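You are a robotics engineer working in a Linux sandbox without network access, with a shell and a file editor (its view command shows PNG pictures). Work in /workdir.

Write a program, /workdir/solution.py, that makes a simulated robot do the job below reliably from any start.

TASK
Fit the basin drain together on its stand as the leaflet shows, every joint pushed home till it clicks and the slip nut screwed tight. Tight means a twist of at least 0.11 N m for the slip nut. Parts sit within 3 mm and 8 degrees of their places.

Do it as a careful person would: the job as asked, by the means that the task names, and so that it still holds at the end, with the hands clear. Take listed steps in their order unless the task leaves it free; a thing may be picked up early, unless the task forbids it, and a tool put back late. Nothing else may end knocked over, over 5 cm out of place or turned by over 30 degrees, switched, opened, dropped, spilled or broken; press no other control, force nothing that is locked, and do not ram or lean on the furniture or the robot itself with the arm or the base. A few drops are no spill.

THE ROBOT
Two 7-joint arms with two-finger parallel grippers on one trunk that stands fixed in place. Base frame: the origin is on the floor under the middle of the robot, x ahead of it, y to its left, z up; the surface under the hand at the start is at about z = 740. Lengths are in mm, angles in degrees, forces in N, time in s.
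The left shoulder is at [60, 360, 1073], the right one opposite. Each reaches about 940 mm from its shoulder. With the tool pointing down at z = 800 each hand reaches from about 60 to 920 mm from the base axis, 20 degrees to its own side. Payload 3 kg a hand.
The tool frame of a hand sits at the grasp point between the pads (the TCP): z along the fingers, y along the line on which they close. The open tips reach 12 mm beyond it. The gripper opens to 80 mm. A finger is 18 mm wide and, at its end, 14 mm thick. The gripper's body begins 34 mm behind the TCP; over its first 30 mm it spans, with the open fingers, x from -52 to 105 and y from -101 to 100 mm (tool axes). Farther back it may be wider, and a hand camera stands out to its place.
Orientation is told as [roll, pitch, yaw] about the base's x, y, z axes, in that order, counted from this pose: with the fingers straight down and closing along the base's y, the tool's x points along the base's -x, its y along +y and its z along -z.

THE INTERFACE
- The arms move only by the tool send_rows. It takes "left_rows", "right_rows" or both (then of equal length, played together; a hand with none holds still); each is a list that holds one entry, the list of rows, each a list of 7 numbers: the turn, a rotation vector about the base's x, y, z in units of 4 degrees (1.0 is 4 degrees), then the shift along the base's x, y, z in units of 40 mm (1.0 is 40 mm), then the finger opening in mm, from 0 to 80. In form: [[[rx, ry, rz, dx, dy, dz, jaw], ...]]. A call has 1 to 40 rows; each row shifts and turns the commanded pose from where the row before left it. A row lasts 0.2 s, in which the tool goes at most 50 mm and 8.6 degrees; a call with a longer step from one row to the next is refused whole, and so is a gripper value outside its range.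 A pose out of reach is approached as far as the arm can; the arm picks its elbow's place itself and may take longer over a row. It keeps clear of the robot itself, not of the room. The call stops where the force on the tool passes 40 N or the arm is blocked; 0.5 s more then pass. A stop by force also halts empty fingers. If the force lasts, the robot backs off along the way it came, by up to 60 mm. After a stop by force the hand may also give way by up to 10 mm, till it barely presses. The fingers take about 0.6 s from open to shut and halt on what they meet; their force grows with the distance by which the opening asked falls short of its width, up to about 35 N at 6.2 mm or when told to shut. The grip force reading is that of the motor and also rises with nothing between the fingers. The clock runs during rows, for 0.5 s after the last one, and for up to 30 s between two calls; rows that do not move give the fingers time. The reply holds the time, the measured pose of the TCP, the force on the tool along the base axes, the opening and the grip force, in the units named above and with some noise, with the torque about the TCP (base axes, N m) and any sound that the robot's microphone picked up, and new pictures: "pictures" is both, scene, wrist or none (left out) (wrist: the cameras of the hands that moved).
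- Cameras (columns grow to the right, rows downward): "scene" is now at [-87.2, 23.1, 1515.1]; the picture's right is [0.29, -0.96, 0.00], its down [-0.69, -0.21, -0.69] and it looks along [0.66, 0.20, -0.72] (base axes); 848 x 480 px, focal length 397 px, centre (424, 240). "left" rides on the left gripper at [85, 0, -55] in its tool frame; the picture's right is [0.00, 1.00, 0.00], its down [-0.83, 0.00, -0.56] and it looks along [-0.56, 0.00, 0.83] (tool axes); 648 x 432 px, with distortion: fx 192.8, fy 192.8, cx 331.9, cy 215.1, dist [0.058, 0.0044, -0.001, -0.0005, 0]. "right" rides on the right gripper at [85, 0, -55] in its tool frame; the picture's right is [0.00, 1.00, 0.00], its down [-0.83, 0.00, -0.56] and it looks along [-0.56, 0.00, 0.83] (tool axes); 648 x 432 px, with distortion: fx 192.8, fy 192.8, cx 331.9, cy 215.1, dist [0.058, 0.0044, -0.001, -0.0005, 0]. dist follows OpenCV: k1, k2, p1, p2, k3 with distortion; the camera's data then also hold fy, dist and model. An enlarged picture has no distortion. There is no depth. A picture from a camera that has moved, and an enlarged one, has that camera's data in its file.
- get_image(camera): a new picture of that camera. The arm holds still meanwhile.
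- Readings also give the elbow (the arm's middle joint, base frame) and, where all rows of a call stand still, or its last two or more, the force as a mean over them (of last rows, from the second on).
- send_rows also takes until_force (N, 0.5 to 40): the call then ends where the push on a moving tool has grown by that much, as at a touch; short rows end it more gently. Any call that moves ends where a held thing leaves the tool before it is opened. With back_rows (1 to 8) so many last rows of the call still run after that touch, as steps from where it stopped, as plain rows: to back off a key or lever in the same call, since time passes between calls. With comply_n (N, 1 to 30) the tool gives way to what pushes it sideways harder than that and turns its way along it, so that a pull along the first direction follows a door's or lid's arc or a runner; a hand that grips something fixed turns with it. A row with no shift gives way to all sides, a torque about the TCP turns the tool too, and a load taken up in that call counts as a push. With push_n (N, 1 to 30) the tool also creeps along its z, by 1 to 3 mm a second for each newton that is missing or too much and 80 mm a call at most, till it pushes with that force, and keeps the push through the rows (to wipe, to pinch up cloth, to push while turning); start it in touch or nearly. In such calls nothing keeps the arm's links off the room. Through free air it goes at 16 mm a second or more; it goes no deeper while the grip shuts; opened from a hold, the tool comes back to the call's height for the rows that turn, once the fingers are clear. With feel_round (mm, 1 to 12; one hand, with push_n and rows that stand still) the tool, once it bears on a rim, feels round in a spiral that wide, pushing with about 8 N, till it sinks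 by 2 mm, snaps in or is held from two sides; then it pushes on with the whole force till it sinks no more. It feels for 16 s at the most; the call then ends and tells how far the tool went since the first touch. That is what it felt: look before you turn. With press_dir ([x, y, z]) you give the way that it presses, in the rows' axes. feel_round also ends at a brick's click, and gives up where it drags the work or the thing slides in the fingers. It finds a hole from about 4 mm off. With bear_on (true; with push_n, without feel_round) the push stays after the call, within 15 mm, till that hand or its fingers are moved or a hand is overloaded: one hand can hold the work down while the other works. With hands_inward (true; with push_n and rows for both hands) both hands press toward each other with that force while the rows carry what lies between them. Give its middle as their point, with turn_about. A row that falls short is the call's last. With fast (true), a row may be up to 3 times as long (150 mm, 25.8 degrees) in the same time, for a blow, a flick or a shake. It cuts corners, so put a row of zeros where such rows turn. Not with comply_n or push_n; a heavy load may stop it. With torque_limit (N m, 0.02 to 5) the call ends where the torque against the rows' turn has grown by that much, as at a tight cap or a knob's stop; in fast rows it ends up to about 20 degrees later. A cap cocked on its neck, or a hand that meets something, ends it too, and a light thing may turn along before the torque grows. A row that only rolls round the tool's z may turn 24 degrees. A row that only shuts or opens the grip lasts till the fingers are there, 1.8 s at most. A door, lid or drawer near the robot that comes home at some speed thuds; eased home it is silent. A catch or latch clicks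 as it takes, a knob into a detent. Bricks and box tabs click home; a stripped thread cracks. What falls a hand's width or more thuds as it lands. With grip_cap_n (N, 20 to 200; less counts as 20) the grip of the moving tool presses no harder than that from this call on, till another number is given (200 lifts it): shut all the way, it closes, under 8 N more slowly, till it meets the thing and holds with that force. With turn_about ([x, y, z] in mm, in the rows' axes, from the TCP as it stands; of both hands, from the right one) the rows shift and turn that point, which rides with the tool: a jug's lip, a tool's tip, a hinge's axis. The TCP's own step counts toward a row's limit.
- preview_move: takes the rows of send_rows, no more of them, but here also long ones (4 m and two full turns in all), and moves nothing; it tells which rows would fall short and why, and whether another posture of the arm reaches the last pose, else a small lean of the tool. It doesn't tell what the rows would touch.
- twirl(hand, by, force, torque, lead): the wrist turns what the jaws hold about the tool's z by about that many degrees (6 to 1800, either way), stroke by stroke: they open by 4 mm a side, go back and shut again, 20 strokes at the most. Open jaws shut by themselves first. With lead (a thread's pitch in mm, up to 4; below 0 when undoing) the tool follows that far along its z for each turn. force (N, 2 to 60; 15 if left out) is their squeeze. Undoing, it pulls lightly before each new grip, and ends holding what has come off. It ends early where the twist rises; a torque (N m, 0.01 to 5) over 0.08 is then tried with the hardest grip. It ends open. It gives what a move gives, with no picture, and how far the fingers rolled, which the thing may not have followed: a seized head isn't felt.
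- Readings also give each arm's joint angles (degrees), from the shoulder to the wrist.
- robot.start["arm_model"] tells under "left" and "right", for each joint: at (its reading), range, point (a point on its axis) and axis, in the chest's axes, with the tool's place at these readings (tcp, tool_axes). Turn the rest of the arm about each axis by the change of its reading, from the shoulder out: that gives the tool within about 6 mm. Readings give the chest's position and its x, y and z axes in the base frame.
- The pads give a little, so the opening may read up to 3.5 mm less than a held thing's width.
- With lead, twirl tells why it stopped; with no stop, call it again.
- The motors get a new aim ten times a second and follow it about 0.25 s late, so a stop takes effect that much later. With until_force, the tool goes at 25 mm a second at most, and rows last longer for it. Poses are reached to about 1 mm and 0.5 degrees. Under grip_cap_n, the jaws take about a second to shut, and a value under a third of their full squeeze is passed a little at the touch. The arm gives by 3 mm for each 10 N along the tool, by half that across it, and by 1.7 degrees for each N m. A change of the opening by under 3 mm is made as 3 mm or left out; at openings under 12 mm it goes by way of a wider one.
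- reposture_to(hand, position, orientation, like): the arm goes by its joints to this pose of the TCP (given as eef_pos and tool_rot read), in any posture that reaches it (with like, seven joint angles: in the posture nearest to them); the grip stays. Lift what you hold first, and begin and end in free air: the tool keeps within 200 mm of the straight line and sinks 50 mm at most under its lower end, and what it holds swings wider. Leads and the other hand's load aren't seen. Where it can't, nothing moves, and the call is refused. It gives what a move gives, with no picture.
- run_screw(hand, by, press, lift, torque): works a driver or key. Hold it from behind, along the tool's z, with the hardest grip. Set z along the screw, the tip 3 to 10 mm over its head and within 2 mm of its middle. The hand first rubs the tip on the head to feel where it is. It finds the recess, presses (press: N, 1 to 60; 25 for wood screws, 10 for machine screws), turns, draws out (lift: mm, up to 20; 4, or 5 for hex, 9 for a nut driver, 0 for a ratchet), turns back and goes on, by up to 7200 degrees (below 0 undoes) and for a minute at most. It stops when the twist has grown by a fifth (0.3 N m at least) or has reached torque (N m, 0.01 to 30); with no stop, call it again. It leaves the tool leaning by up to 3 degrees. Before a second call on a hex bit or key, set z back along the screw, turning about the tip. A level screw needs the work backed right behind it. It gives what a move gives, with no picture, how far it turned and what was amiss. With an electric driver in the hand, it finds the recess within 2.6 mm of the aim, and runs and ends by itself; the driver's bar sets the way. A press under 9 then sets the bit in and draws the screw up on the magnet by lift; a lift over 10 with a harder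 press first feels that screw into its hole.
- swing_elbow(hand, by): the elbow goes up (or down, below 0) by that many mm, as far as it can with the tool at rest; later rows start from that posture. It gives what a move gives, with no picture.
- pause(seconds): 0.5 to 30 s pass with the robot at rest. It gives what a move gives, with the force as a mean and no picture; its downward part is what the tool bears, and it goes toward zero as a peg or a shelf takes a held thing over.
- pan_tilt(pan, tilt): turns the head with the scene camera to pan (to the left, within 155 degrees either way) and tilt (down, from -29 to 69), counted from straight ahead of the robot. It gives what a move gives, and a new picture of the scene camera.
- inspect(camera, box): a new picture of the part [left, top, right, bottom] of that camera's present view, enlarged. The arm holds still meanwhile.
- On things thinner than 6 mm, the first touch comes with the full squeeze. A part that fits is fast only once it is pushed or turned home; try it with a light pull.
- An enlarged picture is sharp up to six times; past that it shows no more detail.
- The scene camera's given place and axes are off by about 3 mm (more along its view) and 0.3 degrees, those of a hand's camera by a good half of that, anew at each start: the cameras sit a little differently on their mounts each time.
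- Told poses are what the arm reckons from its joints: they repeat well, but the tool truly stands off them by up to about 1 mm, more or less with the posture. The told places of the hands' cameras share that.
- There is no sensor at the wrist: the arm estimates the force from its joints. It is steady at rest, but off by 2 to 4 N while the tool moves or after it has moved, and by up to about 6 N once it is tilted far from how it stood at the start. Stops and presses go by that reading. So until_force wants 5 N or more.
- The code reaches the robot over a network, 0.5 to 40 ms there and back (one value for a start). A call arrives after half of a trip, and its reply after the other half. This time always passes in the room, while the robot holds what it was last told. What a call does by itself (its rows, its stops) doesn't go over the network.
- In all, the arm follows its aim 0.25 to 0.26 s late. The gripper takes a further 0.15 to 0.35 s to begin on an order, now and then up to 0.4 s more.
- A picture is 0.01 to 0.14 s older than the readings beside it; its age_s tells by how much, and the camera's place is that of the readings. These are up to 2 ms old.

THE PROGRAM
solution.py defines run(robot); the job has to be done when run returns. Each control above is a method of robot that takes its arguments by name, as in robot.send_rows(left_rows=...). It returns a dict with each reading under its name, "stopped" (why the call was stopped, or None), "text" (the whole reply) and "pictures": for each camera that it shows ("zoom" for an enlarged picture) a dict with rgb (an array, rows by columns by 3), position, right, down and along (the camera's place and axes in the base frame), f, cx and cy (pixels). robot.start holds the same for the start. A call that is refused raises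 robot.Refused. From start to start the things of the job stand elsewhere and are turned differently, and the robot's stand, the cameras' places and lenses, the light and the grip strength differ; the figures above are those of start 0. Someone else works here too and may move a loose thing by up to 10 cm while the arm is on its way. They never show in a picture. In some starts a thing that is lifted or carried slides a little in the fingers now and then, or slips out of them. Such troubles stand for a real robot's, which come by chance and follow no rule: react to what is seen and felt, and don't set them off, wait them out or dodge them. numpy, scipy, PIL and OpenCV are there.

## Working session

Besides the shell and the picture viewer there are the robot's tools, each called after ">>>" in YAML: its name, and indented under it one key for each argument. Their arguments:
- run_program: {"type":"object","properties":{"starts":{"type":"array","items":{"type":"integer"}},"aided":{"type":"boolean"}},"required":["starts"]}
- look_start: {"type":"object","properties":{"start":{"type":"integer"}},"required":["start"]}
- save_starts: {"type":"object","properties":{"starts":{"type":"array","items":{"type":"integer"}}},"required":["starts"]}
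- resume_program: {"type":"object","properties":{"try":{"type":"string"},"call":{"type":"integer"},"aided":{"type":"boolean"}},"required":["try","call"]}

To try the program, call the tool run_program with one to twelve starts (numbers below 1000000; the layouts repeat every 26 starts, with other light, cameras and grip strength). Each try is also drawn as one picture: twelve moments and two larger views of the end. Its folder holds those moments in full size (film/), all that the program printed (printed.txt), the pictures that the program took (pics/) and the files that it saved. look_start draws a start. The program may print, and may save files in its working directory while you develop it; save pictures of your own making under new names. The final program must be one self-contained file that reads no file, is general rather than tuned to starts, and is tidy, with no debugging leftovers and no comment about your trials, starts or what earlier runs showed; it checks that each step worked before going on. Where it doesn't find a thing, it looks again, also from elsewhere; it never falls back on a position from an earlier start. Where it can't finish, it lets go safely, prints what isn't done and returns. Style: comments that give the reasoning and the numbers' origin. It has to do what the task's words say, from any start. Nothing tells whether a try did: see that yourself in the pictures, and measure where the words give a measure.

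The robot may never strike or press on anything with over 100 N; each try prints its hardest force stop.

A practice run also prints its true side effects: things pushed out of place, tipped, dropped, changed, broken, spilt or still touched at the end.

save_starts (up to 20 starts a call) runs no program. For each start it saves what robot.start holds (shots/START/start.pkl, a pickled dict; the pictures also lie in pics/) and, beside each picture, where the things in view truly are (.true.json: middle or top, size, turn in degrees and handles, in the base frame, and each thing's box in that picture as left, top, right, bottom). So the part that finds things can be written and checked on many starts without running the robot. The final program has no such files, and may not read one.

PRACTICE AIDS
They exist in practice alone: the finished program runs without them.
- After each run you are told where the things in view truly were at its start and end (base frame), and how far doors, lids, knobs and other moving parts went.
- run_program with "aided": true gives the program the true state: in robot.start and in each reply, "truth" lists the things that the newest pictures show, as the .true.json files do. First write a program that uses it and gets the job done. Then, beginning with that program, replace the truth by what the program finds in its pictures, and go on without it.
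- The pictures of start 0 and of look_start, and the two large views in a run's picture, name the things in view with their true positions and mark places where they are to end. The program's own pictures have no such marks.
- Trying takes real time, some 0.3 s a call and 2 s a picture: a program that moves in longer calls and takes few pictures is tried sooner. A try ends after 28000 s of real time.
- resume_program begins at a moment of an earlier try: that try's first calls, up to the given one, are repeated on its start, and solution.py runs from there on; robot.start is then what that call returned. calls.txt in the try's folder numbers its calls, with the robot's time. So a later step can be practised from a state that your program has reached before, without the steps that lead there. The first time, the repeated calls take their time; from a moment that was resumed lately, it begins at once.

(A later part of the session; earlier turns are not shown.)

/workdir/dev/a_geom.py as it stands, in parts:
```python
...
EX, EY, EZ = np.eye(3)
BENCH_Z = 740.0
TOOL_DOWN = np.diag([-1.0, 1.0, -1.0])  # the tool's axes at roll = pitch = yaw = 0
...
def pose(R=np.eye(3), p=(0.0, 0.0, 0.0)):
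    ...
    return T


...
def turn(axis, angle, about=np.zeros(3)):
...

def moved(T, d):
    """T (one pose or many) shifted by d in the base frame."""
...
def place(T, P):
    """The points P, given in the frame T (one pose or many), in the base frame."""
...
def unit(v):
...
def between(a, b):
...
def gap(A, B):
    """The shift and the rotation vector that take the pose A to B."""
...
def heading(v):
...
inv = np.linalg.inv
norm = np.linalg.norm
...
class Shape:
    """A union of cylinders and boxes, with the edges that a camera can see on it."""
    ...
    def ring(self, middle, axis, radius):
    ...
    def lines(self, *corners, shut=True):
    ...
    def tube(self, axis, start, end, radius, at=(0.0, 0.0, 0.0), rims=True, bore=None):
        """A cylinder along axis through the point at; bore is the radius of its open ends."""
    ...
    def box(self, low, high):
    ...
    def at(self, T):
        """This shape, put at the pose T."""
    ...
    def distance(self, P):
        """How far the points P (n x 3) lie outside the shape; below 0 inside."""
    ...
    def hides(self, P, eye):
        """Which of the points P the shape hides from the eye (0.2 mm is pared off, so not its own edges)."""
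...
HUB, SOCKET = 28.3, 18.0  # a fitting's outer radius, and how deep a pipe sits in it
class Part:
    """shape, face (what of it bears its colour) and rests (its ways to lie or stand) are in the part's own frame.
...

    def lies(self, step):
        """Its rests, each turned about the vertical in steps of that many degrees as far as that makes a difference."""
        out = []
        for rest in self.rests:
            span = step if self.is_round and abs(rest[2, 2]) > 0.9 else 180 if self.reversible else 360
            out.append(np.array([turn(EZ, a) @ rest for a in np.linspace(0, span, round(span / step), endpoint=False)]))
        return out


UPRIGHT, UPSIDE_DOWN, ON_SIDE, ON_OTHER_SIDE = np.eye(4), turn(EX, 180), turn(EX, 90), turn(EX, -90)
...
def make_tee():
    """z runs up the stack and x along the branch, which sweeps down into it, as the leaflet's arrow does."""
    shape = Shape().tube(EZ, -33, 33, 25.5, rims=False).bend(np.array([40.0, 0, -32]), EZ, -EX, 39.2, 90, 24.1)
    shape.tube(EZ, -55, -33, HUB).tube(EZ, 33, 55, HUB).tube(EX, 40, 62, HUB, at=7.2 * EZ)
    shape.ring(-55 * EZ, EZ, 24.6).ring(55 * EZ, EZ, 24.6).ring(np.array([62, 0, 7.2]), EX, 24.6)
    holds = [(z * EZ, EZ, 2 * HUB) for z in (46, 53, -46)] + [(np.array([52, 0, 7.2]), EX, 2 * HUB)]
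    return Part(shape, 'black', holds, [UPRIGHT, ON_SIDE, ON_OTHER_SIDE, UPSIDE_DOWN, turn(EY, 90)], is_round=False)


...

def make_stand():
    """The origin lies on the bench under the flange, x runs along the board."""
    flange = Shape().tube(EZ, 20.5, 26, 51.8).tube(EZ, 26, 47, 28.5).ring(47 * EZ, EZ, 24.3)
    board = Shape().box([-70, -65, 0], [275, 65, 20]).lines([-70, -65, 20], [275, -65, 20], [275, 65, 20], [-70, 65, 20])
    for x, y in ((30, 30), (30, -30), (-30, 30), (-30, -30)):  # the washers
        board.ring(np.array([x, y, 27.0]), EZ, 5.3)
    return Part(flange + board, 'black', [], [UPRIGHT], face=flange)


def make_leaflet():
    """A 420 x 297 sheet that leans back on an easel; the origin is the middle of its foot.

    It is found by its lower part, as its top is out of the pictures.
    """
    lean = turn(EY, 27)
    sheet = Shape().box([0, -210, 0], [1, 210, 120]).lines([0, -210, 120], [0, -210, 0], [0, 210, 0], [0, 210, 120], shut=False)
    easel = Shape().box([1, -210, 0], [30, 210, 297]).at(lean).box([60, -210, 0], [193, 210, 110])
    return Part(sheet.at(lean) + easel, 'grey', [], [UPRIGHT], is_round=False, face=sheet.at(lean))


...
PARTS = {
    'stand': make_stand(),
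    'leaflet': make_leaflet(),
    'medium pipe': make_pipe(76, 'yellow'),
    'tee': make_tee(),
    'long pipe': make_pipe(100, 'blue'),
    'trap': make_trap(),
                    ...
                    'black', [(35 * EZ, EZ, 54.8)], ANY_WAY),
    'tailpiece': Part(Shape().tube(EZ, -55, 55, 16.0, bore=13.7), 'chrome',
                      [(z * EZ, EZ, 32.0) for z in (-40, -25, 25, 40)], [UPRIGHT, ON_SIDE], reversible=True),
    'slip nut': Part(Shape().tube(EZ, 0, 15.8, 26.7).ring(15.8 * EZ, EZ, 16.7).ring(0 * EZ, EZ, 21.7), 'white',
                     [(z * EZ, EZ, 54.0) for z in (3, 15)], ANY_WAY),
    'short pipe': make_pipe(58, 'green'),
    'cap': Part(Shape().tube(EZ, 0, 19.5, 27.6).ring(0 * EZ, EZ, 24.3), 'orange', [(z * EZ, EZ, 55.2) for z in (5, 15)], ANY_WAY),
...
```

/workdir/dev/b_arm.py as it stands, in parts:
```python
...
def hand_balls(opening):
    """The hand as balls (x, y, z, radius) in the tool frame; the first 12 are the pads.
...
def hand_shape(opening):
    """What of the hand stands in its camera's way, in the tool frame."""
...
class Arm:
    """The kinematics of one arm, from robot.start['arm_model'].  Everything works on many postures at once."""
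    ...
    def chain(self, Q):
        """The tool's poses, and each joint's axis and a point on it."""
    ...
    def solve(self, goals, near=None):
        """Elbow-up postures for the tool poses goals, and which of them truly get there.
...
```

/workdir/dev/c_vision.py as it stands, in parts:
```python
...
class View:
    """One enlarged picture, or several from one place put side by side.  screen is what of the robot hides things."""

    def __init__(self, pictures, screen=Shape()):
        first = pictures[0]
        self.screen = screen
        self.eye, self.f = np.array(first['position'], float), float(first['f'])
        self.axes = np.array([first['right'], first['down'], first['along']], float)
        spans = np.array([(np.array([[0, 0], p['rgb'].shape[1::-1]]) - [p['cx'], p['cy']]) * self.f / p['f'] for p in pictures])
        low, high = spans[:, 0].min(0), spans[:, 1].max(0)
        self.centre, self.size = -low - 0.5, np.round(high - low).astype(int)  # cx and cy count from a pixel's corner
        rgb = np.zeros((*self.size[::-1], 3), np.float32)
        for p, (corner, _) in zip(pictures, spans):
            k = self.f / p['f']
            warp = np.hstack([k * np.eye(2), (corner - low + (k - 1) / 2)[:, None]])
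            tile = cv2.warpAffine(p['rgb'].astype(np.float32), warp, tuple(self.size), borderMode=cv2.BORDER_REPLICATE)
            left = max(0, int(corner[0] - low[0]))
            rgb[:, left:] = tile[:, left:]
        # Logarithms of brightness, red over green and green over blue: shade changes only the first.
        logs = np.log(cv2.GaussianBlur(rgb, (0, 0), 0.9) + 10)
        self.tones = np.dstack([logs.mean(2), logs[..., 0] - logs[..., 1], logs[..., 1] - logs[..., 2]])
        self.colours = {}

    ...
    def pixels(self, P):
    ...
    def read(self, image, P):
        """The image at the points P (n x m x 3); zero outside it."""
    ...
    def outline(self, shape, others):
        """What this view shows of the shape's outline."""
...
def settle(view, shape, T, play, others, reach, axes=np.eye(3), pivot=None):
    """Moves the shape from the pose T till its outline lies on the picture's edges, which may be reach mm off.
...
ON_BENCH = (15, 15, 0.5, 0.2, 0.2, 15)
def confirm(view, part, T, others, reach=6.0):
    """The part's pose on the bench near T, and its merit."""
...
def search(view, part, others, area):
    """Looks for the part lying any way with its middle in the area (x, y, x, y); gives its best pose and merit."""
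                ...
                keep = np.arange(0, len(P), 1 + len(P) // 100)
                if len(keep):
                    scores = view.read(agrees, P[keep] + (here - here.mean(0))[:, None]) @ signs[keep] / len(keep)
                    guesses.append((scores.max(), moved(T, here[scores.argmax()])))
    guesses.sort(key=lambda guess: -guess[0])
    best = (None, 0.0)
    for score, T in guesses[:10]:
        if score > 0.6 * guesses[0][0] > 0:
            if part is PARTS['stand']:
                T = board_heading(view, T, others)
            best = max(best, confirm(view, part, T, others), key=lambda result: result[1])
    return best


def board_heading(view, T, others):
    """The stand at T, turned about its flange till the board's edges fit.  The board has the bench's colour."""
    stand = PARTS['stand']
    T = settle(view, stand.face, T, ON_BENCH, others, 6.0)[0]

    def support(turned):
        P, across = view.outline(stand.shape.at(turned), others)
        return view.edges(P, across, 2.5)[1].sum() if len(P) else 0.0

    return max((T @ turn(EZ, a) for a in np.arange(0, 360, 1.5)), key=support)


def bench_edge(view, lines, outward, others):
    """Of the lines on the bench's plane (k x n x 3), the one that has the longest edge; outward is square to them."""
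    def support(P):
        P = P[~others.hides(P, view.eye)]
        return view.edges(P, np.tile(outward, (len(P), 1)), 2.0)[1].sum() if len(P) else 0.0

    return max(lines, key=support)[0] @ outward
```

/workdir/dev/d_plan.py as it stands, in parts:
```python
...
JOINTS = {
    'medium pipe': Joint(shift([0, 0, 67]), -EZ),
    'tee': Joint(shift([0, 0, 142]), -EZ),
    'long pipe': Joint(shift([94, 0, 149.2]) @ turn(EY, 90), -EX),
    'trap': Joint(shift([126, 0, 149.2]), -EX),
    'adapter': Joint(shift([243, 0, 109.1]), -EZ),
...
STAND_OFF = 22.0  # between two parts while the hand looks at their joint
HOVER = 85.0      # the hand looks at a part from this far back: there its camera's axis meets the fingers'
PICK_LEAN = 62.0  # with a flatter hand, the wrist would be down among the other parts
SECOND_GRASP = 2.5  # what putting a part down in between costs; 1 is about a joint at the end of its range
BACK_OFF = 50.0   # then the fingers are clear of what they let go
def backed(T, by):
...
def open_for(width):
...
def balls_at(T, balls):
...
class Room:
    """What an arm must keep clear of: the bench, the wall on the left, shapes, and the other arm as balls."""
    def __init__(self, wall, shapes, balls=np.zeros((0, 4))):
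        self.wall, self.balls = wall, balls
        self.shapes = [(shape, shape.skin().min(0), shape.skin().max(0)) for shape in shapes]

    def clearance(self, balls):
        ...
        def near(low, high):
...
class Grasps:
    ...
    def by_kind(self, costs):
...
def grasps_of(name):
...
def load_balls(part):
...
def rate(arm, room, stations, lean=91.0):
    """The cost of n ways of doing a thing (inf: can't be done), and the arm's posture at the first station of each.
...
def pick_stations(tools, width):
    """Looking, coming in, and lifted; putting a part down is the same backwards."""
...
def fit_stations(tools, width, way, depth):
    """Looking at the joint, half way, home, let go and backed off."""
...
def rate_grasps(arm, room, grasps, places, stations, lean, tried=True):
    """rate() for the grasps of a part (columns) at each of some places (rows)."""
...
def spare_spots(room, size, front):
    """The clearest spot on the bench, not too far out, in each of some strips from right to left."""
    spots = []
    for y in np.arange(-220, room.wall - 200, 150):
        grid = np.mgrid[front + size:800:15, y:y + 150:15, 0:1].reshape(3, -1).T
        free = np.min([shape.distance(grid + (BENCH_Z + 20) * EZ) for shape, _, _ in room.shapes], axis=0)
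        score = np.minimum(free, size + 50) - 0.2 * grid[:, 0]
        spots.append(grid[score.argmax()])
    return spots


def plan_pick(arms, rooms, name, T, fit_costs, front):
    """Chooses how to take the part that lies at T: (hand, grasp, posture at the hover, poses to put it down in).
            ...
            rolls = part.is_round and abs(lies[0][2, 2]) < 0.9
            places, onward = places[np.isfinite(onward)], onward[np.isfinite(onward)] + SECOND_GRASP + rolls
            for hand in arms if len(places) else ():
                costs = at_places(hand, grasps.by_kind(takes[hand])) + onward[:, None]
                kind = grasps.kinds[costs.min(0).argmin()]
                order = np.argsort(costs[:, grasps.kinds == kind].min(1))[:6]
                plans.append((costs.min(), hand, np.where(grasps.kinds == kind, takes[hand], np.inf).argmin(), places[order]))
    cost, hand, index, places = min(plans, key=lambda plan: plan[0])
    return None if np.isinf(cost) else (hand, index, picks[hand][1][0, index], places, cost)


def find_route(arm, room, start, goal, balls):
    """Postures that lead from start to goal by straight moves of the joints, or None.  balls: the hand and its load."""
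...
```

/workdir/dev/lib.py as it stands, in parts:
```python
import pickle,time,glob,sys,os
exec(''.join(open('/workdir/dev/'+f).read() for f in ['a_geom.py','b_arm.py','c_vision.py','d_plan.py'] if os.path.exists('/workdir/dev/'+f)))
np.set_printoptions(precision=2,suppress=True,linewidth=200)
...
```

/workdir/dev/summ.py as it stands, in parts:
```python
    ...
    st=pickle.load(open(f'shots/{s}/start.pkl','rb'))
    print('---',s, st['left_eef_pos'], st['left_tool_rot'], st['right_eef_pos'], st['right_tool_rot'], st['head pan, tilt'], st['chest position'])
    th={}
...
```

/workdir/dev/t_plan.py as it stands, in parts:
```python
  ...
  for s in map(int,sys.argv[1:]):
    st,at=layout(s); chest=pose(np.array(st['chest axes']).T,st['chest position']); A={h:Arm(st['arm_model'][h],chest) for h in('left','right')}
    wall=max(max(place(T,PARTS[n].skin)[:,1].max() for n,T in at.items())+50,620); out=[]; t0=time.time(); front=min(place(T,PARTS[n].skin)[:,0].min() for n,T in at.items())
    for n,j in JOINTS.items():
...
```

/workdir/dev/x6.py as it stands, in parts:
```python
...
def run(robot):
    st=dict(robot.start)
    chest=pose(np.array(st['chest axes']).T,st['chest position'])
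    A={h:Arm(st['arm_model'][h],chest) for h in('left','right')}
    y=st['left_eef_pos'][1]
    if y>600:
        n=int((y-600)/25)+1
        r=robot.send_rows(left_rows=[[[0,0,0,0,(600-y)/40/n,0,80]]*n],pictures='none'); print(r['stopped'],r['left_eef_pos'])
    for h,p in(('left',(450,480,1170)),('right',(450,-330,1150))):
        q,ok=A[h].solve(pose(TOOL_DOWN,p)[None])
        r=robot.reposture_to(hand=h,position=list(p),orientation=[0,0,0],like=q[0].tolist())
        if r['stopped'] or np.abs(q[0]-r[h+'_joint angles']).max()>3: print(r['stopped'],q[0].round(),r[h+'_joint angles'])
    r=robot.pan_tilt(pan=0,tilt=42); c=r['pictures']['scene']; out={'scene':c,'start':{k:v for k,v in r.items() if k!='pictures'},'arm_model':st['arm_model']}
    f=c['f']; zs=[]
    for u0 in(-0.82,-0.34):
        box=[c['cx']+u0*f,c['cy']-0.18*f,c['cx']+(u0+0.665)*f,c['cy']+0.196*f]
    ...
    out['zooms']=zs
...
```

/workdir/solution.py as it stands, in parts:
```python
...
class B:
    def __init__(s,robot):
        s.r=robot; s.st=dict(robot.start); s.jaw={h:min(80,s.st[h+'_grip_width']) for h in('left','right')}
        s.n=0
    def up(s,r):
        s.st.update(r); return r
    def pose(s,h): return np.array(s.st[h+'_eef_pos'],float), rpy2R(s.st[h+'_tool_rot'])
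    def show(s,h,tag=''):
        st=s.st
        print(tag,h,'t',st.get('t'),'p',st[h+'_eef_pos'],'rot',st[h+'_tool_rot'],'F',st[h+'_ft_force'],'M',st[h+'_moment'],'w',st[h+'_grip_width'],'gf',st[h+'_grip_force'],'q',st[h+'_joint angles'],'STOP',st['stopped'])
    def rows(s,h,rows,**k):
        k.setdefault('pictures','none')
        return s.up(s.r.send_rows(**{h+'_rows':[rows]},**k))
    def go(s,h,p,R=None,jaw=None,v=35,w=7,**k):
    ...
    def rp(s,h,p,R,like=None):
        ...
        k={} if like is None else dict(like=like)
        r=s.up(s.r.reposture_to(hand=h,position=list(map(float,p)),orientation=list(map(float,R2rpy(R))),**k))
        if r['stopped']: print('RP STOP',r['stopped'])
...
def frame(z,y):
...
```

```bash
cd /workdir/dev; python3 - <<'E'
s=open('c_vision.py').read()
s=s[:s.index('def bench_edge')]+'''def wall_line(view, others):
    """The y of the studs on the left, which begin 20 mm beyond the bench's edge; no grain runs that way."""
    def support(y):
        P = np.array([[x, y, BENCH_Z] for x in np.arange(600, 1050, 5.0)])
        return view.edges(P, np.tile(EY, (len(P), 1)), 2.5)[1][~others.hides(P, view.eye)].sum()

    return max(np.arange(560, 950, 2.0), key=support) + 20
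'''
s=s.replace("if part is PARTS['stand']:\n                T = board_heading(view, T, others)","if part.face is FLANGE:\n                T = board_heading(view, part, T, others)")
s=s.replace("def board_heading(view, T, others):","def board_heading(view, stand, T, others):").replace("    stand = PARTS['stand']\n","")
open('c_vision.py','w').write(s)
s=open('a_geom.py').read()
old=s[s.index('def make_stand'):s.index('def make_leaflet')]
new='''FLANGE = Shape().tube(EZ, 20.5, 26, 51.8).tube(EZ, 26, 47, 28.5).ring(47 * EZ, EZ, 24.3)


def make_stand(fitted=Shape()):
    """The origin lies on the bench under the flange, x runs along the board."""
    board = Shape().box([-70, -65, 0], [275, 65, 20]).lines([-70, -65, 20], [275, -65, 20], [275, 65, 20], [-70, 65, 20])
    for x, y in ((30, 30), (30, -30), (-30, 30), (-30, -30)):  # the washers
        board.ring(np.array([x, y, 27.0]), EZ, 5.3)
    return Part(FLANGE + board + fitted, 'black', [], [UPRIGHT], face=FLANGE)


'''
s=s.replace(old,new)
s=s.replace("for z in (46, 53, -46)] + [(np.array([52, 0, 7.2]), EX, 2 * HUB)]","for z in (46, 53, -46)] + [(np.array([52, 0, 7.2]), EX, 2 * HUB), (7 * EZ, EZ, 51.0)]")
s=s.replace('''    def lies(self, step):''','''    def nearest(self, T, near):
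        """Of the poses in which the part looks as at T, the one that is turned least from near."""
        if not self.is_round:
            return T
        was, now = near[:3, 2], T[:3, 2] * (-1 if self.reversible and T[:3, 2] @ near[:3, 2] < 0 else 1)
        axis = unit(np.cross(was, now) + 1e-9 * near[:3, 0])
        return pose(turn(axis, between(was, now))[:3, :3] @ near[:3, :3], T[:3, 3])

    def lies(self, step):''')
open('a_geom.py','w').write(s)
s=open('d_plan.py').read()
s=s.replace("np.minimum(free, size + 50) - 0.2 * grid[:, 0]","np.minimum(free, size + 45) - 0.12 * grid[:, 0]")
s=s.replace("(hand, index, picks[hand][1][0, index], places, cost)","(hand, index, picks[hand][1][0, index], places, cost)")
open('d_plan.py','w').write(s)
s=open('t_plan.py').read()
s=s.replace("wall=max(max(place(T,PARTS[n].skin)[:,1].max() for n,T in at.items())+50,620)","wall={1:830,21:778}.get(s,731)")
open('t_plan.py','w').write(s)
E
cat > e_job.py <<'E'


# ------------------------------------------------------------------------------------------ robot

class Trouble(Exception):
    """A step did not work out; the job takes a fresh look and tries again."""


HANDS = ('left', 'right')
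PARKED = {'left': (450, 480, 1170), 'right': (450, -330, 1150)}  # there neither arm hides the bench from the head
WORK_AREA = (500, -300, 980, 830)  # the part of the bench that the hands reach, as (x, y, x, y)


class Body:
    """The robot's calls, in terms of poses."""

    def __init__(self, robot):
        self.robot, self.now = robot, dict(robot.start)
        chest = pose(np.array(self.now['chest axes']).T, self.now['chest position'])
        self.arms = {hand: Arm(self.now['arm_model'][hand], chest) for hand in HANDS}
        self.lenses = dict(self.now['pictures'])
        self.mounts = {hand: inv(self.tool(hand)) @ self.camera_pose(hand) for hand in HANDS}
        self.jaws = {hand: 80.0 for hand in HANDS}
        self.carries = {}  # for a hand that carries a part, the width of that

    def camera_pose(self, camera):
        lens = self.lenses[camera]
        return pose(np.array([lens['right'], lens['down'], lens['along']]).T, lens['position'])

    def tool(self, hand):
        R = Rotation.from_euler('xyz', self.now[hand + '_tool_rot'], degrees=True).as_matrix()
        return pose(R @ TOOL_DOWN, self.now[hand + '_eef_pos'])

    def joints(self, hand):
        return np.array(self.now[hand + '_joint angles'], float)

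    def width(self, hand):
        return float(self.now[hand + '_grip_width'])

    def balls(self, hand, Q=None):
        """The arm and its hand as balls, as they stand or in the postures Q."""
        tools, links = self.arms[hand].balls(self.joints(hand)[None] if Q is None else Q)
        return np.concatenate([links, balls_at(tools, hand_balls(self.width(hand)))], 1).reshape(-1, 4)

    def call(self, control, **arguments):
        try:
            reply = getattr(self.robot, control)(**arguments)
        except self.robot.Refused as refusal:
            raise Trouble(f'{control} was refused: {refusal}') from None
        self.now.update(reply)
        for hand, width in list(self.carries.items()):
            if self.width(hand) < width - 10:
                del self.carries[hand]
                raise Trouble('the part slipped out of the fingers')
        return reply

    def rows(self, hand, count, turn_by=np.zeros(3), shift_by=np.zeros(3), **options):
        row = [*map(float, turn_by / 4 / count), *map(float, shift_by / 40 / count), float(self.jaws[hand])]
        return self.call('send_rows', **{hand + '_rows': [[row] * count]}, pictures='none', **options)

    def move(self, hand, T, pace=20.0, **options):
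        """Straight to the pose T, by pace mm a row; tells why the move was stopped, if it was."""
        shift_by, turn_by = gap(self.tool(hand), T)
        count = int(np.clip(np.ceil(max(norm(shift_by) / pace, norm(turn_by) / 5)), 1, 40))
        return self.rows(hand, count, turn_by, shift_by, **options)['stopped']

    def set_jaws(self, hand, opening):
        if opening > 0:
            self.carries.pop(hand, None)
        if opening != self.jaws[hand]:
            self.jaws[hand] = opening
            self.rows(hand, 1)

    def press(self, hand, way, force, count, **options):
        return self.rows(hand, count, push_n=force, press_dir=[float(c) for c in way], **options)

    def swing(self, hand, q):
        """To the posture q, in pieces short enough for the arm to go straight in its joints."""
        start = self.joints(hand)
        change = np.abs(q - start)
        for posture in np.linspace(start, q, 2 + int(change[:6].max() / 50))[1:] if change.max() > 1 else ():
            T = self.arms[hand].chain(posture[None])[0][0]
            angles = Rotation.from_matrix(T[:3, :3] @ TOOL_DOWN).as_euler('xyz', degrees=True)
            reply = self.call('reposture_to', hand=hand, position=T[:3, 3].tolist(), orientation=angles.tolist(), like=posture.tolist())
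            if reply['stopped']:
                raise Trouble(reply['stopped'])

    def enlarge(self, camera, low, high):
        """The enlarged picture of what lies between two directions (right, down; per unit of depth)."""
        lens = self.lenses[camera]
        size = lens['rgb'].shape[1::-1]
        low, high = (np.clip(np.array([lens['cx'], lens['cy']]) + lens['f'] * np.array(d), 0, size) for d in (low, high))
        if (high - low).min() < 20:
            raise Trouble('the camera does not see that place')
        return self.call('inspect', camera=camera, box=[int(c) for c in (*low, *high)])['pictures']['zoom']

    def look(self, hand, P, margin):
        """A view of the hand's camera that holds the points P with margin mm round them."""
        q = place(inv(self.tool(hand) @ self.mounts[hand]), P)
        depth = np.maximum(q[:, 2:], 30)
        picture = self.enlarge(hand, ((q[:, :2] - margin) / depth).min(0), ((q[:, :2] + margin) / depth).max(0))
        return View([picture], hand_shape(self.width(hand) + 1).at(self.tool(hand)))

    def overview(self):
        """The work area from the head, in two enlarged halves: about 0.9 mm a pixel."""
        if self.now['head pan, tilt'][0] != 0:
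            self.lenses['scene'] = self.call('pan_tilt', pan=0, tilt=42)['pictures']['scene']
        return [self.enlarge('scene', (left, -0.18), (left + 0.665, 0.196)) for left in (-0.82, -0.34)]


# -------------------------------------------------------------------------------------------- job

FOUND = 0.38  # the least merit that counts as having seen a part
# The surest first: what is found is left out of the picture when the next is sought.
SEARCH_ORDER = ('medium pipe', 'long pipe', 'short pipe', 'cap', 'trap', 'stand', 'tee', 'adapter', 'leaflet', 'slip nut', 'tailpiece')


class Job(Body):
    def __init__(self, robot):
        super().__init__(robot)
        self.parts = dict(PARTS)  # the stand's entry grows by what is fitted
        self.at = {}              # the poses of the stand, the leaflet and the loose parts
        self.fitted = {}          # the fitted parts' poses in the stand's frame
        self.rough = set()        # what only the head has seen: its camera is off by up to 15 mm on the bench
        self.bias = np.zeros(3)   # that error, as far as the hands' cameras have shown it
        self.wall = self.front = self.stand_home = None

    # ---- what stands where

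    def others(self, *but):
        return sum((self.parts[name].shape.at(T) for name, T in self.at.items() if name not in but), Shape())

    def room(self, hand, *but, balls=None):
        shapes = [self.parts[name].shape.at(T) for name, T in self.at.items() if name not in but]
        shapes.append(Shape().box([450, -900, BENCH_Z], [1200, -330, BENCH_Z + 100]))  # somebody else's things lie there
        other = self.balls(HANDS[hand == 'left'])
        return Room(self.wall or np.inf, shapes, other if balls is None else np.vstack([other, balls]))

    def survey(self):
        """Parks the arms and finds every thing afresh, as somebody may have moved it."""
        for hand in HANDS:
            self.park(hand)
        view = View(self.overview())
        view.eye += self.bias
        for name, T in list(self.at.items()):
            seen, merit = confirm(view, self.parts[name], T, self.others(name), reach=9.0)
            if merit < FOUND + 0.1:
                del self.at[name]
            elif name in self.rough or norm(gap(T, seen)[0]) > 8:
                self.at[name] = seen
                self.rough.add(name)
        for name in SEARCH_ORDER:
            if name not in self.at and name not in self.fitted:
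                area = (500, -300, 1150, 830) if name == 'leaflet' else WORK_AREA
                T, merit = search(view, self.parts[name], self.others(), area)
                if merit >= FOUND:
                    self.at[name] = T
                    self.rough.add(name)
        if self.wall is None:
            self.wall = wall_line(view, self.others())
            self.front = self.others().skin()[:, 0].min()
        missing = [name for name in SEARCH_ORDER if name not in self.at and name not in self.fitted]
        if missing:
            raise Trouble(f'not found: {missing}')
        if self.stand_home is None:
            self.stand_home = self.at['stand']

    def note(self, name, T):
        """Takes down a pose seen by a hand.  What the head got wrong here, it got wrong for the neighbours too."""
        error = gap(self.at[name], T)[0] * [1, 1, 0]
        if name in self.rough and norm(error) < 18:
            self.bias += error
            self.wall += error[1]
            for other in self.rough:
                self.at[other] = moved(self.at[other], error)
        self.rough.discard(name)
        self.at[name] = T

    def see_stand(self, view, others):
        """Refines the stand's pose in a hand's view."""
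        play = (10, 10, 2, 0.4, 0.4, 1.5)
        T, edges = settle(view, self.parts['stand'].shape, self.at['stand'], play, others, 14.0 if 'stand' in self.rough else 6.0)
        if edges < 0.3:
            raise Trouble('the stand is not where it was')
        self.note('stand', T)

    def see_hold(self, view, hand, name, hold):
        """The part's pose in the tool frame.  Between flat pads it can slide and swivel, but hardly shift across them."""
        tool = self.tool(hand)
        T, edges = settle(view, PARTS[name].shape, tool @ hold, (5, 2, 5, 1.5, 6, 3), Shape(), 7.0, tool[:3, :3], tool[:3, 3])
        if edges < 0.3:
            raise Trouble(f'the {name} is not in the fingers as it was')
        return inv(tool) @ T

    # ---- moving about

    def travel(self, hand, q, room, load=np.zeros((0, 4))):
        route = find_route(self.arms[hand], room, self.joints(hand), q, np.vstack([hand_balls(self.width(hand)), load]))
        if route is None:
            raise Trouble('no free way for the arm')
        for posture in route:
            self.swing(hand, posture)

    def park(self, hand):
        T = self.tool(hand)
        if self.wall is None and T[1, 3] > 600:  # it may start between two studs of the wall: straight out of there first
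            self.move(hand, moved(T, (600 - T[1, 3]) * EY))
        self.travel(hand, self.arms[hand].solve(pose(TOOL_DOWN, PARKED[hand])[None])[0][0], self.room(hand))

    def approach(self, hand, T):
        """To a pose next to things: slowly, so that a touch ends the move gently."""
        if self.move(hand, T, until_force=14):
            raise Trouble('the hand met something on its way')
        self.move(hand, T)

    def let_go(self, hand, opening):
        self.set_jaws(hand, opening)
        self.move(hand, backed(self.tool(hand), BACK_OFF))

    # ---- taking a part

    def stand_places(self, name):
        """Where the stand may be for this joint, with a cost.  For a level one it can be drawn toward the right arm."""
        places = [(self.at['stand'], 0.0)]
        if JOINTS[name].way[2] == 0:
            feet = np.mgrid[-70:276:23, -65:66:26, 15:16].reshape(3, -1).T
            for angle in (0, -25, -50):  # by 40 mm: it must stay within 50 of its place
                T = pose(self.at['stand'][:3, :3], place(self.stand_home @ turn(EZ, angle), 40 * EX[None])[0])
                T[2, 3] = self.at['stand'][2, 3]
                if self.others('stand', name).distance(place(T, feet)).min() > 8:
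                    places.append((T, 0.6))
        return places

    def fit_costs(self, name, hand):
        """What it costs that hand to fit the part, for each kind of grasp."""
        joint, grasps = JOINTS[name], grasps_of(name)
        costs = np.full(len(grasps.poses), np.inf)
        if joint.way[2] or hand == 'right':  # for a level joint the left hand has to hold the stand
            for stand, extra in self.stand_places(name):
                stations = functools.partial(fit_stations, way=stand[:3, :3] @ joint.way, depth=joint.depth)
                rated = rate_grasps(self.arms[hand], self.room_for(hand, name, stand), grasps, (stand @ joint.seat)[None], stations, FIT_LEAN)
                costs = np.minimum(costs, rated[0][0] + extra)
        return grasps.by_kind(costs)

    def room_for(self, hand, name, stand):
        room = self.room(hand, name, 'stand')
        room.add(self.parts['stand'].shape.at(stand))
        return room

    def take(self, name):
        """Picks the part up.  Gives the hand, the part's pose in it, and where to put it down if it must be."""
        part, grasps = PARTS[name], grasps_of(name)
        for _ in range(3):
            rooms = {hand: self.room(hand, name) for hand in HANDS}
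            plan = plan_pick(self.arms, rooms, name, self.at[name], {hand: self.fit_costs(name, hand) for hand in HANDS}, self.front)
            if plan is None:
                raise Trouble(f'no way to take the {name}')
            hand, index, posture, places, _ = plan
            width = grasps.widths[index]
            self.park(HANDS[hand == 'left'])
            self.set_jaws(hand, open_for(width))
            self.travel(hand, posture, self.room(hand))
            was = self.at[name]
            x, y, _ = place(was, part.middle[None])[0]
            view = self.look(hand, place(was, part.skin), 22)
            T, merit = search(view, part, self.others(name), (x - 25, y - 25, x + 26, y + 26))
            if merit < FOUND:
                del self.at[name]
                raise Trouble(f'the {name} is not where it was')
            self.note(name, part.nearest(T, was))
            tool = self.at[name] @ grasps.poses[index]
            shift_by, turn_by = gap(self.tool(hand), backed(tool, HOVER))
            if norm(shift_by) < 25 and norm(turn_by) < 12 and \
                    np.isfinite(rate(self.arms[hand], self.room(hand, name), pick_stations(tool[None], width))[0][0]):
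                break
        else:
            raise Trouble(f'no settled way to take the {name}')
        self.move(hand, backed(tool, HOVER - 15))
        self.approach(hand, tool)
        self.set_jaws(hand, 0)
        if not -5 < self.width(hand) - width < 2:  # the pads give by up to 3.5 mm
            raise Trouble(f'the fingers did not close on the {name}')
        self.carries[hand] = width
        hold = inv(self.tool(hand)) @ self.at.pop(name)
        self.move(hand, moved(self.tool(hand), 40 * EZ), pace=10)
        return hand, self.see_hold(self.look(hand, place(self.tool(hand) @ hold, part.skin), 15), hand, name, hold), places

    def put_down(self, hand, name, hold, places):
        part, width = PARTS[name], self.carries[hand]
        tools = (places[:, None] @ grasps_of(name).alike).reshape(-1, 4, 4) @ inv(hold)
        room = self.room(hand)
        stations = pick_stations(tools, width)
        costs, postures = rate(self.arms[hand], room, stations[-1:] + stations[-2::-1])
        best = (costs + 0.3 * (np.arange(len(costs)) * len(places) // len(costs))).argmin()
        if np.isinf(costs[best]):
            raise Trouble(f'no place to put the {name} down')
        self.travel(hand, postures[best], room, balls_at(hold[None], load_balls(part))[0])
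        goal = tools[best] @ hold
        hold = self.see_hold(self.look(hand, place(self.tool(hand) @ hold, part.skin), 15), hand, name, hold)
        tool = part.nearest(goal, self.tool(hand) @ hold) @ inv(hold)
        self.move(hand, moved(tool, 12 * EZ), pace=10)
        self.move(hand, moved(tool, -2 * EZ), pace=2, until_force=5)
        self.at[name] = moved(self.tool(hand) @ hold, 0 * EZ)
        self.let_go(hand, open_for(width))

    # ---- fitting it

    def steady_stand(self, stand, keep_clear):
        """The left hand takes the tee, as the stand slides at 5 N, and draws the stand to the pose given."""
        grasps, arm = grasps_of('tee'), self.arms['left']

        def stations(tools, width):
            there = [(stand @ inv(self.at['stand']) @ tools, hand_balls(width + 12))]
            return pick_stations(tools, width + 0)[:3]

        room = self.room('left', balls=keep_clear - [*gap(self.at['stand'], stand)[0], -10])
        costs, postures = rate_grasps(arm, room, grasps, (self.at['stand'] @ self.fitted['tee'])[None], stations, FIT_LEAN)
        index = (costs[0] + np.abs(grasps.poses[:, 2, 3] - 7.2) / 60).argmin()  # best at the height of the push
        if np.isinf(costs[0, index]):
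            raise Trouble('no way to hold the stand')
        self.set_jaws('left', open_for(grasps.widths[index]))
        self.travel('left', postures[0, index], self.room('left'))
        self.see_stand(self.look('left', place(self.at['stand'] @ self.fitted['tee'], PARTS['tee'].skin), 50), self.others('stand'))
        tool = self.at['stand'] @ self.fitted['tee'] @ grasps.poses[index]
        self.move('left', backed(tool, HOVER - 15))
        self.approach('left', tool)
        self.set_jaws('left', 0)
        if not -5 < self.width('left') - grasps.widths[index] < 2:
            raise Trouble('the left hand did not get hold of the tee')
        drawn = gap(self.at['stand'], stand)[0] * [1, 1, 0]
        if norm(drawn) > 20:
            self.move('left', moved(self.tool('left'), drawn), pace=5)
            self.at['stand'] = moved(self.at['stand'], drawn)

    def bring(self, hand, name, hold):
        """Carries the part to just short of its joint; False if that can't be done as it is held."""
        joint, part, width = JOINTS[name], PARTS[name], self.carries[hand]
        options = []
        for stand, extra in self.stand_places(name) if joint.way[2] or hand == 'right' else ():
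            tools = stand @ joint.seat @ grasps_of(name).alike @ inv(hold)
            stations = fit_stations(tools, width, stand[:3, :3] @ joint.way, joint.depth)
            costs, postures = rate(self.arms[hand], self.room_for(hand, name, stand), stations, FIT_LEAN + 5)
            best = costs.argmin()
            options.append((costs[best] + extra, stand, postures[best], np.array([poses[best] for poses, _ in stations])))
        cost, stand, posture, path = min(options, key=lambda option: option[0], default=(np.inf, None, None, None))
        if np.isinf(cost):
            return False
        if joint.way[2] == 0:
            self.steady_stand(stand, self.balls(hand, self.arms[hand].solve(path, posture)[0]))
        self.travel(hand, posture, self.room(hand), balls_at(hold[None], load_balls(part))[0])
        return True

    def line_up(self, hand, name, hold):
        """Sees part and joint in one picture, so that the camera's errors cancel; gives the tool's pose at home."""
        joint, part = JOINTS[name], PARTS[name]
        for _ in range(4):
            held = self.tool(hand) @ hold
            view = self.look(hand, np.vstack([place(held, part.skin), place(self.at['stand'] @ joint.seat, part.skin)]), 45)
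            hold = self.see_hold(view, hand, name, hold)
            held = self.tool(hand) @ hold
            self.see_stand(view, self.others('stand') + part.shape.at(held))
            home = part.nearest(self.at['stand'] @ joint.seat, held) @ inv(hold)
            way = self.at['stand'][:3, :3] @ joint.way
            shift_by, turn_by = gap(self.tool(hand), moved(home, -(joint.depth + STAND_OFF) * way))
            if norm(shift_by) < 4 and norm(turn_by) < 2:
                return home, way, hold
            self.move(hand, moved(home, -(joint.depth + STAND_OFF) * way), pace=8)
        raise Trouble(f'the {name} does not line up')

    def push_home(self, hand, name, hold):
        joint = JOINTS[name]
        home, way, hold = self.line_up(hand, name, hold)
        self.move(hand, moved(home, -(joint.depth + 8) * way), pace=8)
        self.move(hand, moved(home, -(joint.depth + 2) * way), pace=4)
        heard = self.press(hand, way, 8, 5, feel_round=4)['text']
        if gap(self.tool(hand), home)[0] @ way < joint.depth / 2:
            for force in (22, 30):
                if 'snap' not in heard:
                    heard = self.press(hand, way, force, 8)['text']
        self.press(hand, way, 1, 8)
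        if 'snap' not in heard:
            self.move(hand, moved(self.tool(hand), -(joint.depth + STAND_OFF) * way), pace=5)
            raise Trouble(f'the {name} did not click home')
        self.fitted[name] = joint.seat
        self.parts['stand'] = make_stand(sum((PARTS[n].shape.at(T) for n, T in self.fitted.items()), Shape()))
        self.let_go(hand, min(80, self.carries[hand] + 14))
        if joint.way[2] == 0:
            self.let_go('left', 76)

    def fit(self, name):
        self.survey()
        for _ in range(3):
            hand, hold, places = self.take(name)
            if places is None and self.bring(hand, name, hold):
                return self.push_home(hand, name, hold)
            if places is None:
                raise Trouble(f'the {name} is not held as planned')
            self.put_down(hand, name, hold, places)


def run(robot):
    job = Job(robot)
    for name in JOINTS:
        job.fit(name)
E
python3 - <<'E'
s=open('/workdir/dev/d_plan.py').read()
s=s.replace('''        self.wall, self.balls = wall, balls
        self.shapes = [(shape, shape.skin().min(0), shape.skin().max(0)) for shape in shapes]
''','''        self.wall, self.balls, self.shapes = wall, balls, []
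        for shape in shapes:
            self.add(shape)

    def add(self, shape):
        skin = shape.skin()
        self.shapes.append((shape, skin.min(0), skin.max(0)))
''')
s=s.replace("SECOND_GRASP = 2.5","FIT_LEAN = 100.0\nSECOND_GRASP = 2.5")
open('/workdir/dev/d_plan.py','w').write(s)
E
cat > f_dev.py <<'E'


# ============ development wrapper
import pickle, time, traceback, base64
np.set_printoptions(precision=1,suppress=True,linewidth=250)
TN={'stand':'drain stand','medium pipe':'medium drain pipe','tee':'sanitary tee','long pipe':'long drain pipe','trap':'drain trap','adapter':'trap adapter','tailpiece':'chrome tailpiece','slip nut':'slip nut','short pipe':'short drain pipe','cap':'test cap'}
class D: f=None; n=0; truth={}; name=''; job=None; k=0; view=None; im=None
def log(*a): print(*a,file=D.f,flush=True)
def tr(*names): return ' | '.join('%s %s y%s t%s'%(n[:4],[int(c) for c in D.truth[TN[n]]['centre']],D.truth[TN[n]]['yaw'],D.truth[TN[n]]['tilt']) for n in names if TN.get(n) in D.truth)
class Spy:
    def __init__(s,r): s.r=r; s.start=r.start; s.Refused=r.Refused
    def __getattr__(s,c):
        def f(**k):
            D.n+=1
            try: r=getattr(s.r,c)(**k)
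            except s.r.Refused as e: D.n-=1; log('REFUSED',c,k,e); raise
            for t in r.get('truth') or []: D.truth[t['name']]=t
            if c in('send_rows','reposture_to','twirl'):
                h=k.get('hand') or ('left' if 'left_rows' in k else 'right')
                o={a:np.round(b,2).tolist() for a,b in k.items() if a not in('hand','left_rows','right_rows','pictures','position','orientation','like','press_dir','turn_about')}
                known=('t:','left_','right_','chest','head','left joints','right joints','stops so far','truth')
                extra=[l for l in r['text'].split('\n') if l and not l.startswith(known)]
                dq=' dq%.0f'%np.abs(np.array(k['like'])-r[h+'_joint angles']).max() if 'like' in k else ''
                log('  %d %s %s t%.0f'%(D.n,c[:4],h[0],r['t']),o or '',np.array(r[h+'_eef_pos']),np.array(r[h+'_tool_rot']),'F',np.array(r[h+'_ft_force']),'w%.1f'%r[h+'_grip_width']+dq,extra or '',tr(D.name,'stand') if o or extra else '')
            return r
        return f
def rgb_of(v):
    l,a,b=cv2.split(v.tones); g=l-(a-b)/3
    return np.clip(np.exp(np.dstack([g-b,g,g+a]))-10,0,255).astype(np.uint8).copy()
def flush():
    if D.view is not None: cv2.imwrite('v%03d.jpg'%D.k,D.im)
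    D.view=None
def mark(v,shape,others=Shape(),col=(0,255,0)):
    if v is not D.view:
        flush(); D.view=v; D.im=rgb_of(v); D.k=D.n
    for u in v.pixels(v.outline(shape,others)[0]): cv2.circle(D.im,tuple(int(x) for x in np.round(u*16)),10,col,-1,cv2.LINE_AA,4)
def wrap(cls,name,after):
    old=getattr(cls,name) if isinstance(cls,type) else cls[name]
    def new(*a,**k):
        t=time.process_time(); r=old(*a,**k); after(r,time.process_time()-t,*a,**k); return r
    if isinstance(cls,type): setattr(cls,name,new)
    else: cls[name]=new
def pname(part): return next((n for n,p in PARTS.items() if p is part),'stand')
def err(n,T):
    c=place(T,(np.array([102.5,0,23.5]) if n=='stand' else PARTS[n].middle)[None])[0]
    return '%s err%s'%(c,c-D.truth[TN[n]]['centre'] if TN.get(n) in D.truth else '')
def a_search(r,t,view,part,others,area):
    log('search',pname(part),'m%.2f'%r[1],'' if r[0] is None else err(pname(part),r[0]),'%.1fs'%t)
    mark(view,part.shape.at(r[0] if r[0] is not None else np.eye(4)),others)
def a_settle(r,t,view,shape,T,play,others,*a,**k):
    if play is not ON_BENCH:
        n=next((n for n,p in PARTS.items() if p.shape is shape),'stand'); d,w=gap(T,r[0])
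        log('settle',n,'v%03d e%.2f'%(D.n,r[1]),'moved',d,w,err(n,r[0]),'yaw%.1f'%heading(r[0][:3,0])); mark(view,shape.at(r[0]),others,(0,255,0) if n=='stand' else (255,0,255))
def a_plan(r,t,arms,rooms,name,T,*a):
    log('plan',name,None if r is None else (r[0],'cost %.1f'%r[4],'hold',grasps_of(name).poses[r[1]][:3,3],'z',grasps_of(name).poses[r[1]][:3,2],'q',r[2].round(),None if r[3] is None else r[3][0][:3,3]),'%.1fs'%t)
G=globals(); wrap(G,'search',a_search); wrap(G,'settle',a_settle); wrap(G,'plan_pick',a_plan)
KEEP=('lenses','mounts','jaws','carries','at','fitted','rough','bias','wall','front','stand_home','arms')
_fit=Job.fit
def fit(self,name):
    D.name=name; D.job=self; log('=====',name,'call',D.n,'cpu %.0f'%time.process_time())
    st={k:v for k,v in self.__dict__.items() if k not in('robot','now','parts','arms')}
    st['lenses']={k:{**v,'rgb':v['rgb'].shape} for k,v in st['lenses'].items()}
    pickle.dump((st,D.model),open('state_%d.pkl'%D.n,'wb'))
    return _fit(self,name)
Job.fit=fit
_run=run; _init=Job.__init__
def run(robot):
    D.f=open('log.txt','w'); spy=Spy(robot)
    for t in robot.start.get('truth') or []: D.truth[t['name']]=t
    if 'STATE' in G:
        st,D.model=pickle.loads(base64.b64decode(STATE)); D.n=CALL
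        st['lenses']={k:{**v,'rgb':np.zeros(v['rgb'],np.uint8)} for k,v in st['lenses'].items()}
        spy.start={**robot.start,'arm_model':D.model,'pictures':st['lenses']}
        def init(self,r):
            _init(self,r); self.__dict__.update(st)
            self.parts['stand']=make_stand(sum((PARTS[n].shape.at(T) for n,T in self.fitted.items()), Shape()))
        Job.__init__=init
    else: D.model=robot.start['arm_model']
    try: _run(spy)
    except Exception: log(traceback.format_exc()); print(traceback.format_exc()[-400:])
    flush(); log('cpu %.0f'%time.process_time())
E
cat > mkd.sh <<'E'
#!/bin/bash
# mkd.sh [state.pkl] [extra.py] : dev build
cd /workdir/dev; cat a_geom.py b_arm.py c_vision.py d_plan.py e_job.py f_dev.py > ../solution.py
for a in "$@"; do case $a in *.pkl) n=${a##*_}; echo "STATE='$(base64 -w0 $a)'; CALL=${n%.pkl}" >> ../solution.py;; *) cat $a >> ../solution.py;; esac; done
python3 -m py_compile ../solution.py
E
chmod +x mkd.sh; sed -i 's/^        job.fit(name)/        if name not in job.fitted:\n            job.fit(name)/' e_job.py; ./mkd.sh
```

```text
(no output)
```

>>> run_program:
  starts: [18]
  aided: true

```text
start 18: the program ran to its end; ended at 40 s after 23 calls; force stops 0; side effects: drain riser is still touched; picture: runs/012_start18/film.png
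truly, at the start (base frame, mm): drain stand middle [729.0, 179.0, 763.0], turned -90.0 degrees; chrome tailpiece middle [814.0, 537.0, 795.0], turned -96.0 degrees; medium drain pipe middle [698.0, 525.0, 764.0], turned -33.0 degrees; sanitary tee middle [746.0, 418.0, 795.0], turned 18.0 degrees; long drain pipe middle [614.0, 259.0, 764.0], turned -156.0 degrees; drain trap middle [694.0, -130.0, 769.0], turned 174.0 degrees; trap adapter middle [568.0, 481.0, 763.0], turned 135.0 degrees; slip nut middle [596.0, 364.0, 748.0], turned -86.0 degrees; short drain pipe middle [605.0, 75.0, 764.0], turned 157.0 degrees; test cap middle [596.0, 626.0, 750.0], turned -115.0 degrees; leaflet middle [966.0, 198.0, 873.0], turned -73.0 degrees
truly, at the end (base frame, mm): drain stand middle [729.0, 179.0, 763.0], turned -90.0 degrees; chrome tailpiece middle [814.0, 537.0, 795.0], turned -96.0 degrees; medium drain pipe middle [729.0, 284.0, 845.0], turned -90.0 degrees; sanitary tee middle [746.0, 418.0, 795.0], turned 18.0 degrees; long drain pipe middle [614.0, 259.0, 764.0], turned -156.0 degrees; drain trap middle [694.0, -130.0, 769.0], turned 174.0 degrees; trap adapter middle [568.0, 481.0, 763.0], turned 135.0 degrees; slip nut middle [596.0, 364.0, 748.0], turned -86.0 degrees; short drain pipe middle [605.0, 75.0, 764.0], turned 157.0 degrees; test cap middle [596.0, 626.0, 750.0], turned -115.0 degrees; leaflet middle [966.0, 198.0, 873.0], turned -73.0 degrees
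hand, name, hold)
                      ~~~~~~~~~~~~^^^^^^^^^^^^^^^^^^
  File "solution.py", line 1255, in line_up
    self.see_stand(view, self.others('stand') + part.shape.at(held))
    ~~~~~~~~~~~~~~^^^^^^^^^^^^^^^^^^^^^^^^^^^^^^^^^^^^^^^^^^^^^^^^^^
  File "solution.py", line 1078, in see_stand
    raise Trouble('the stand is not where it was')
<run_path>.Trouble: the stand is not where it was
```

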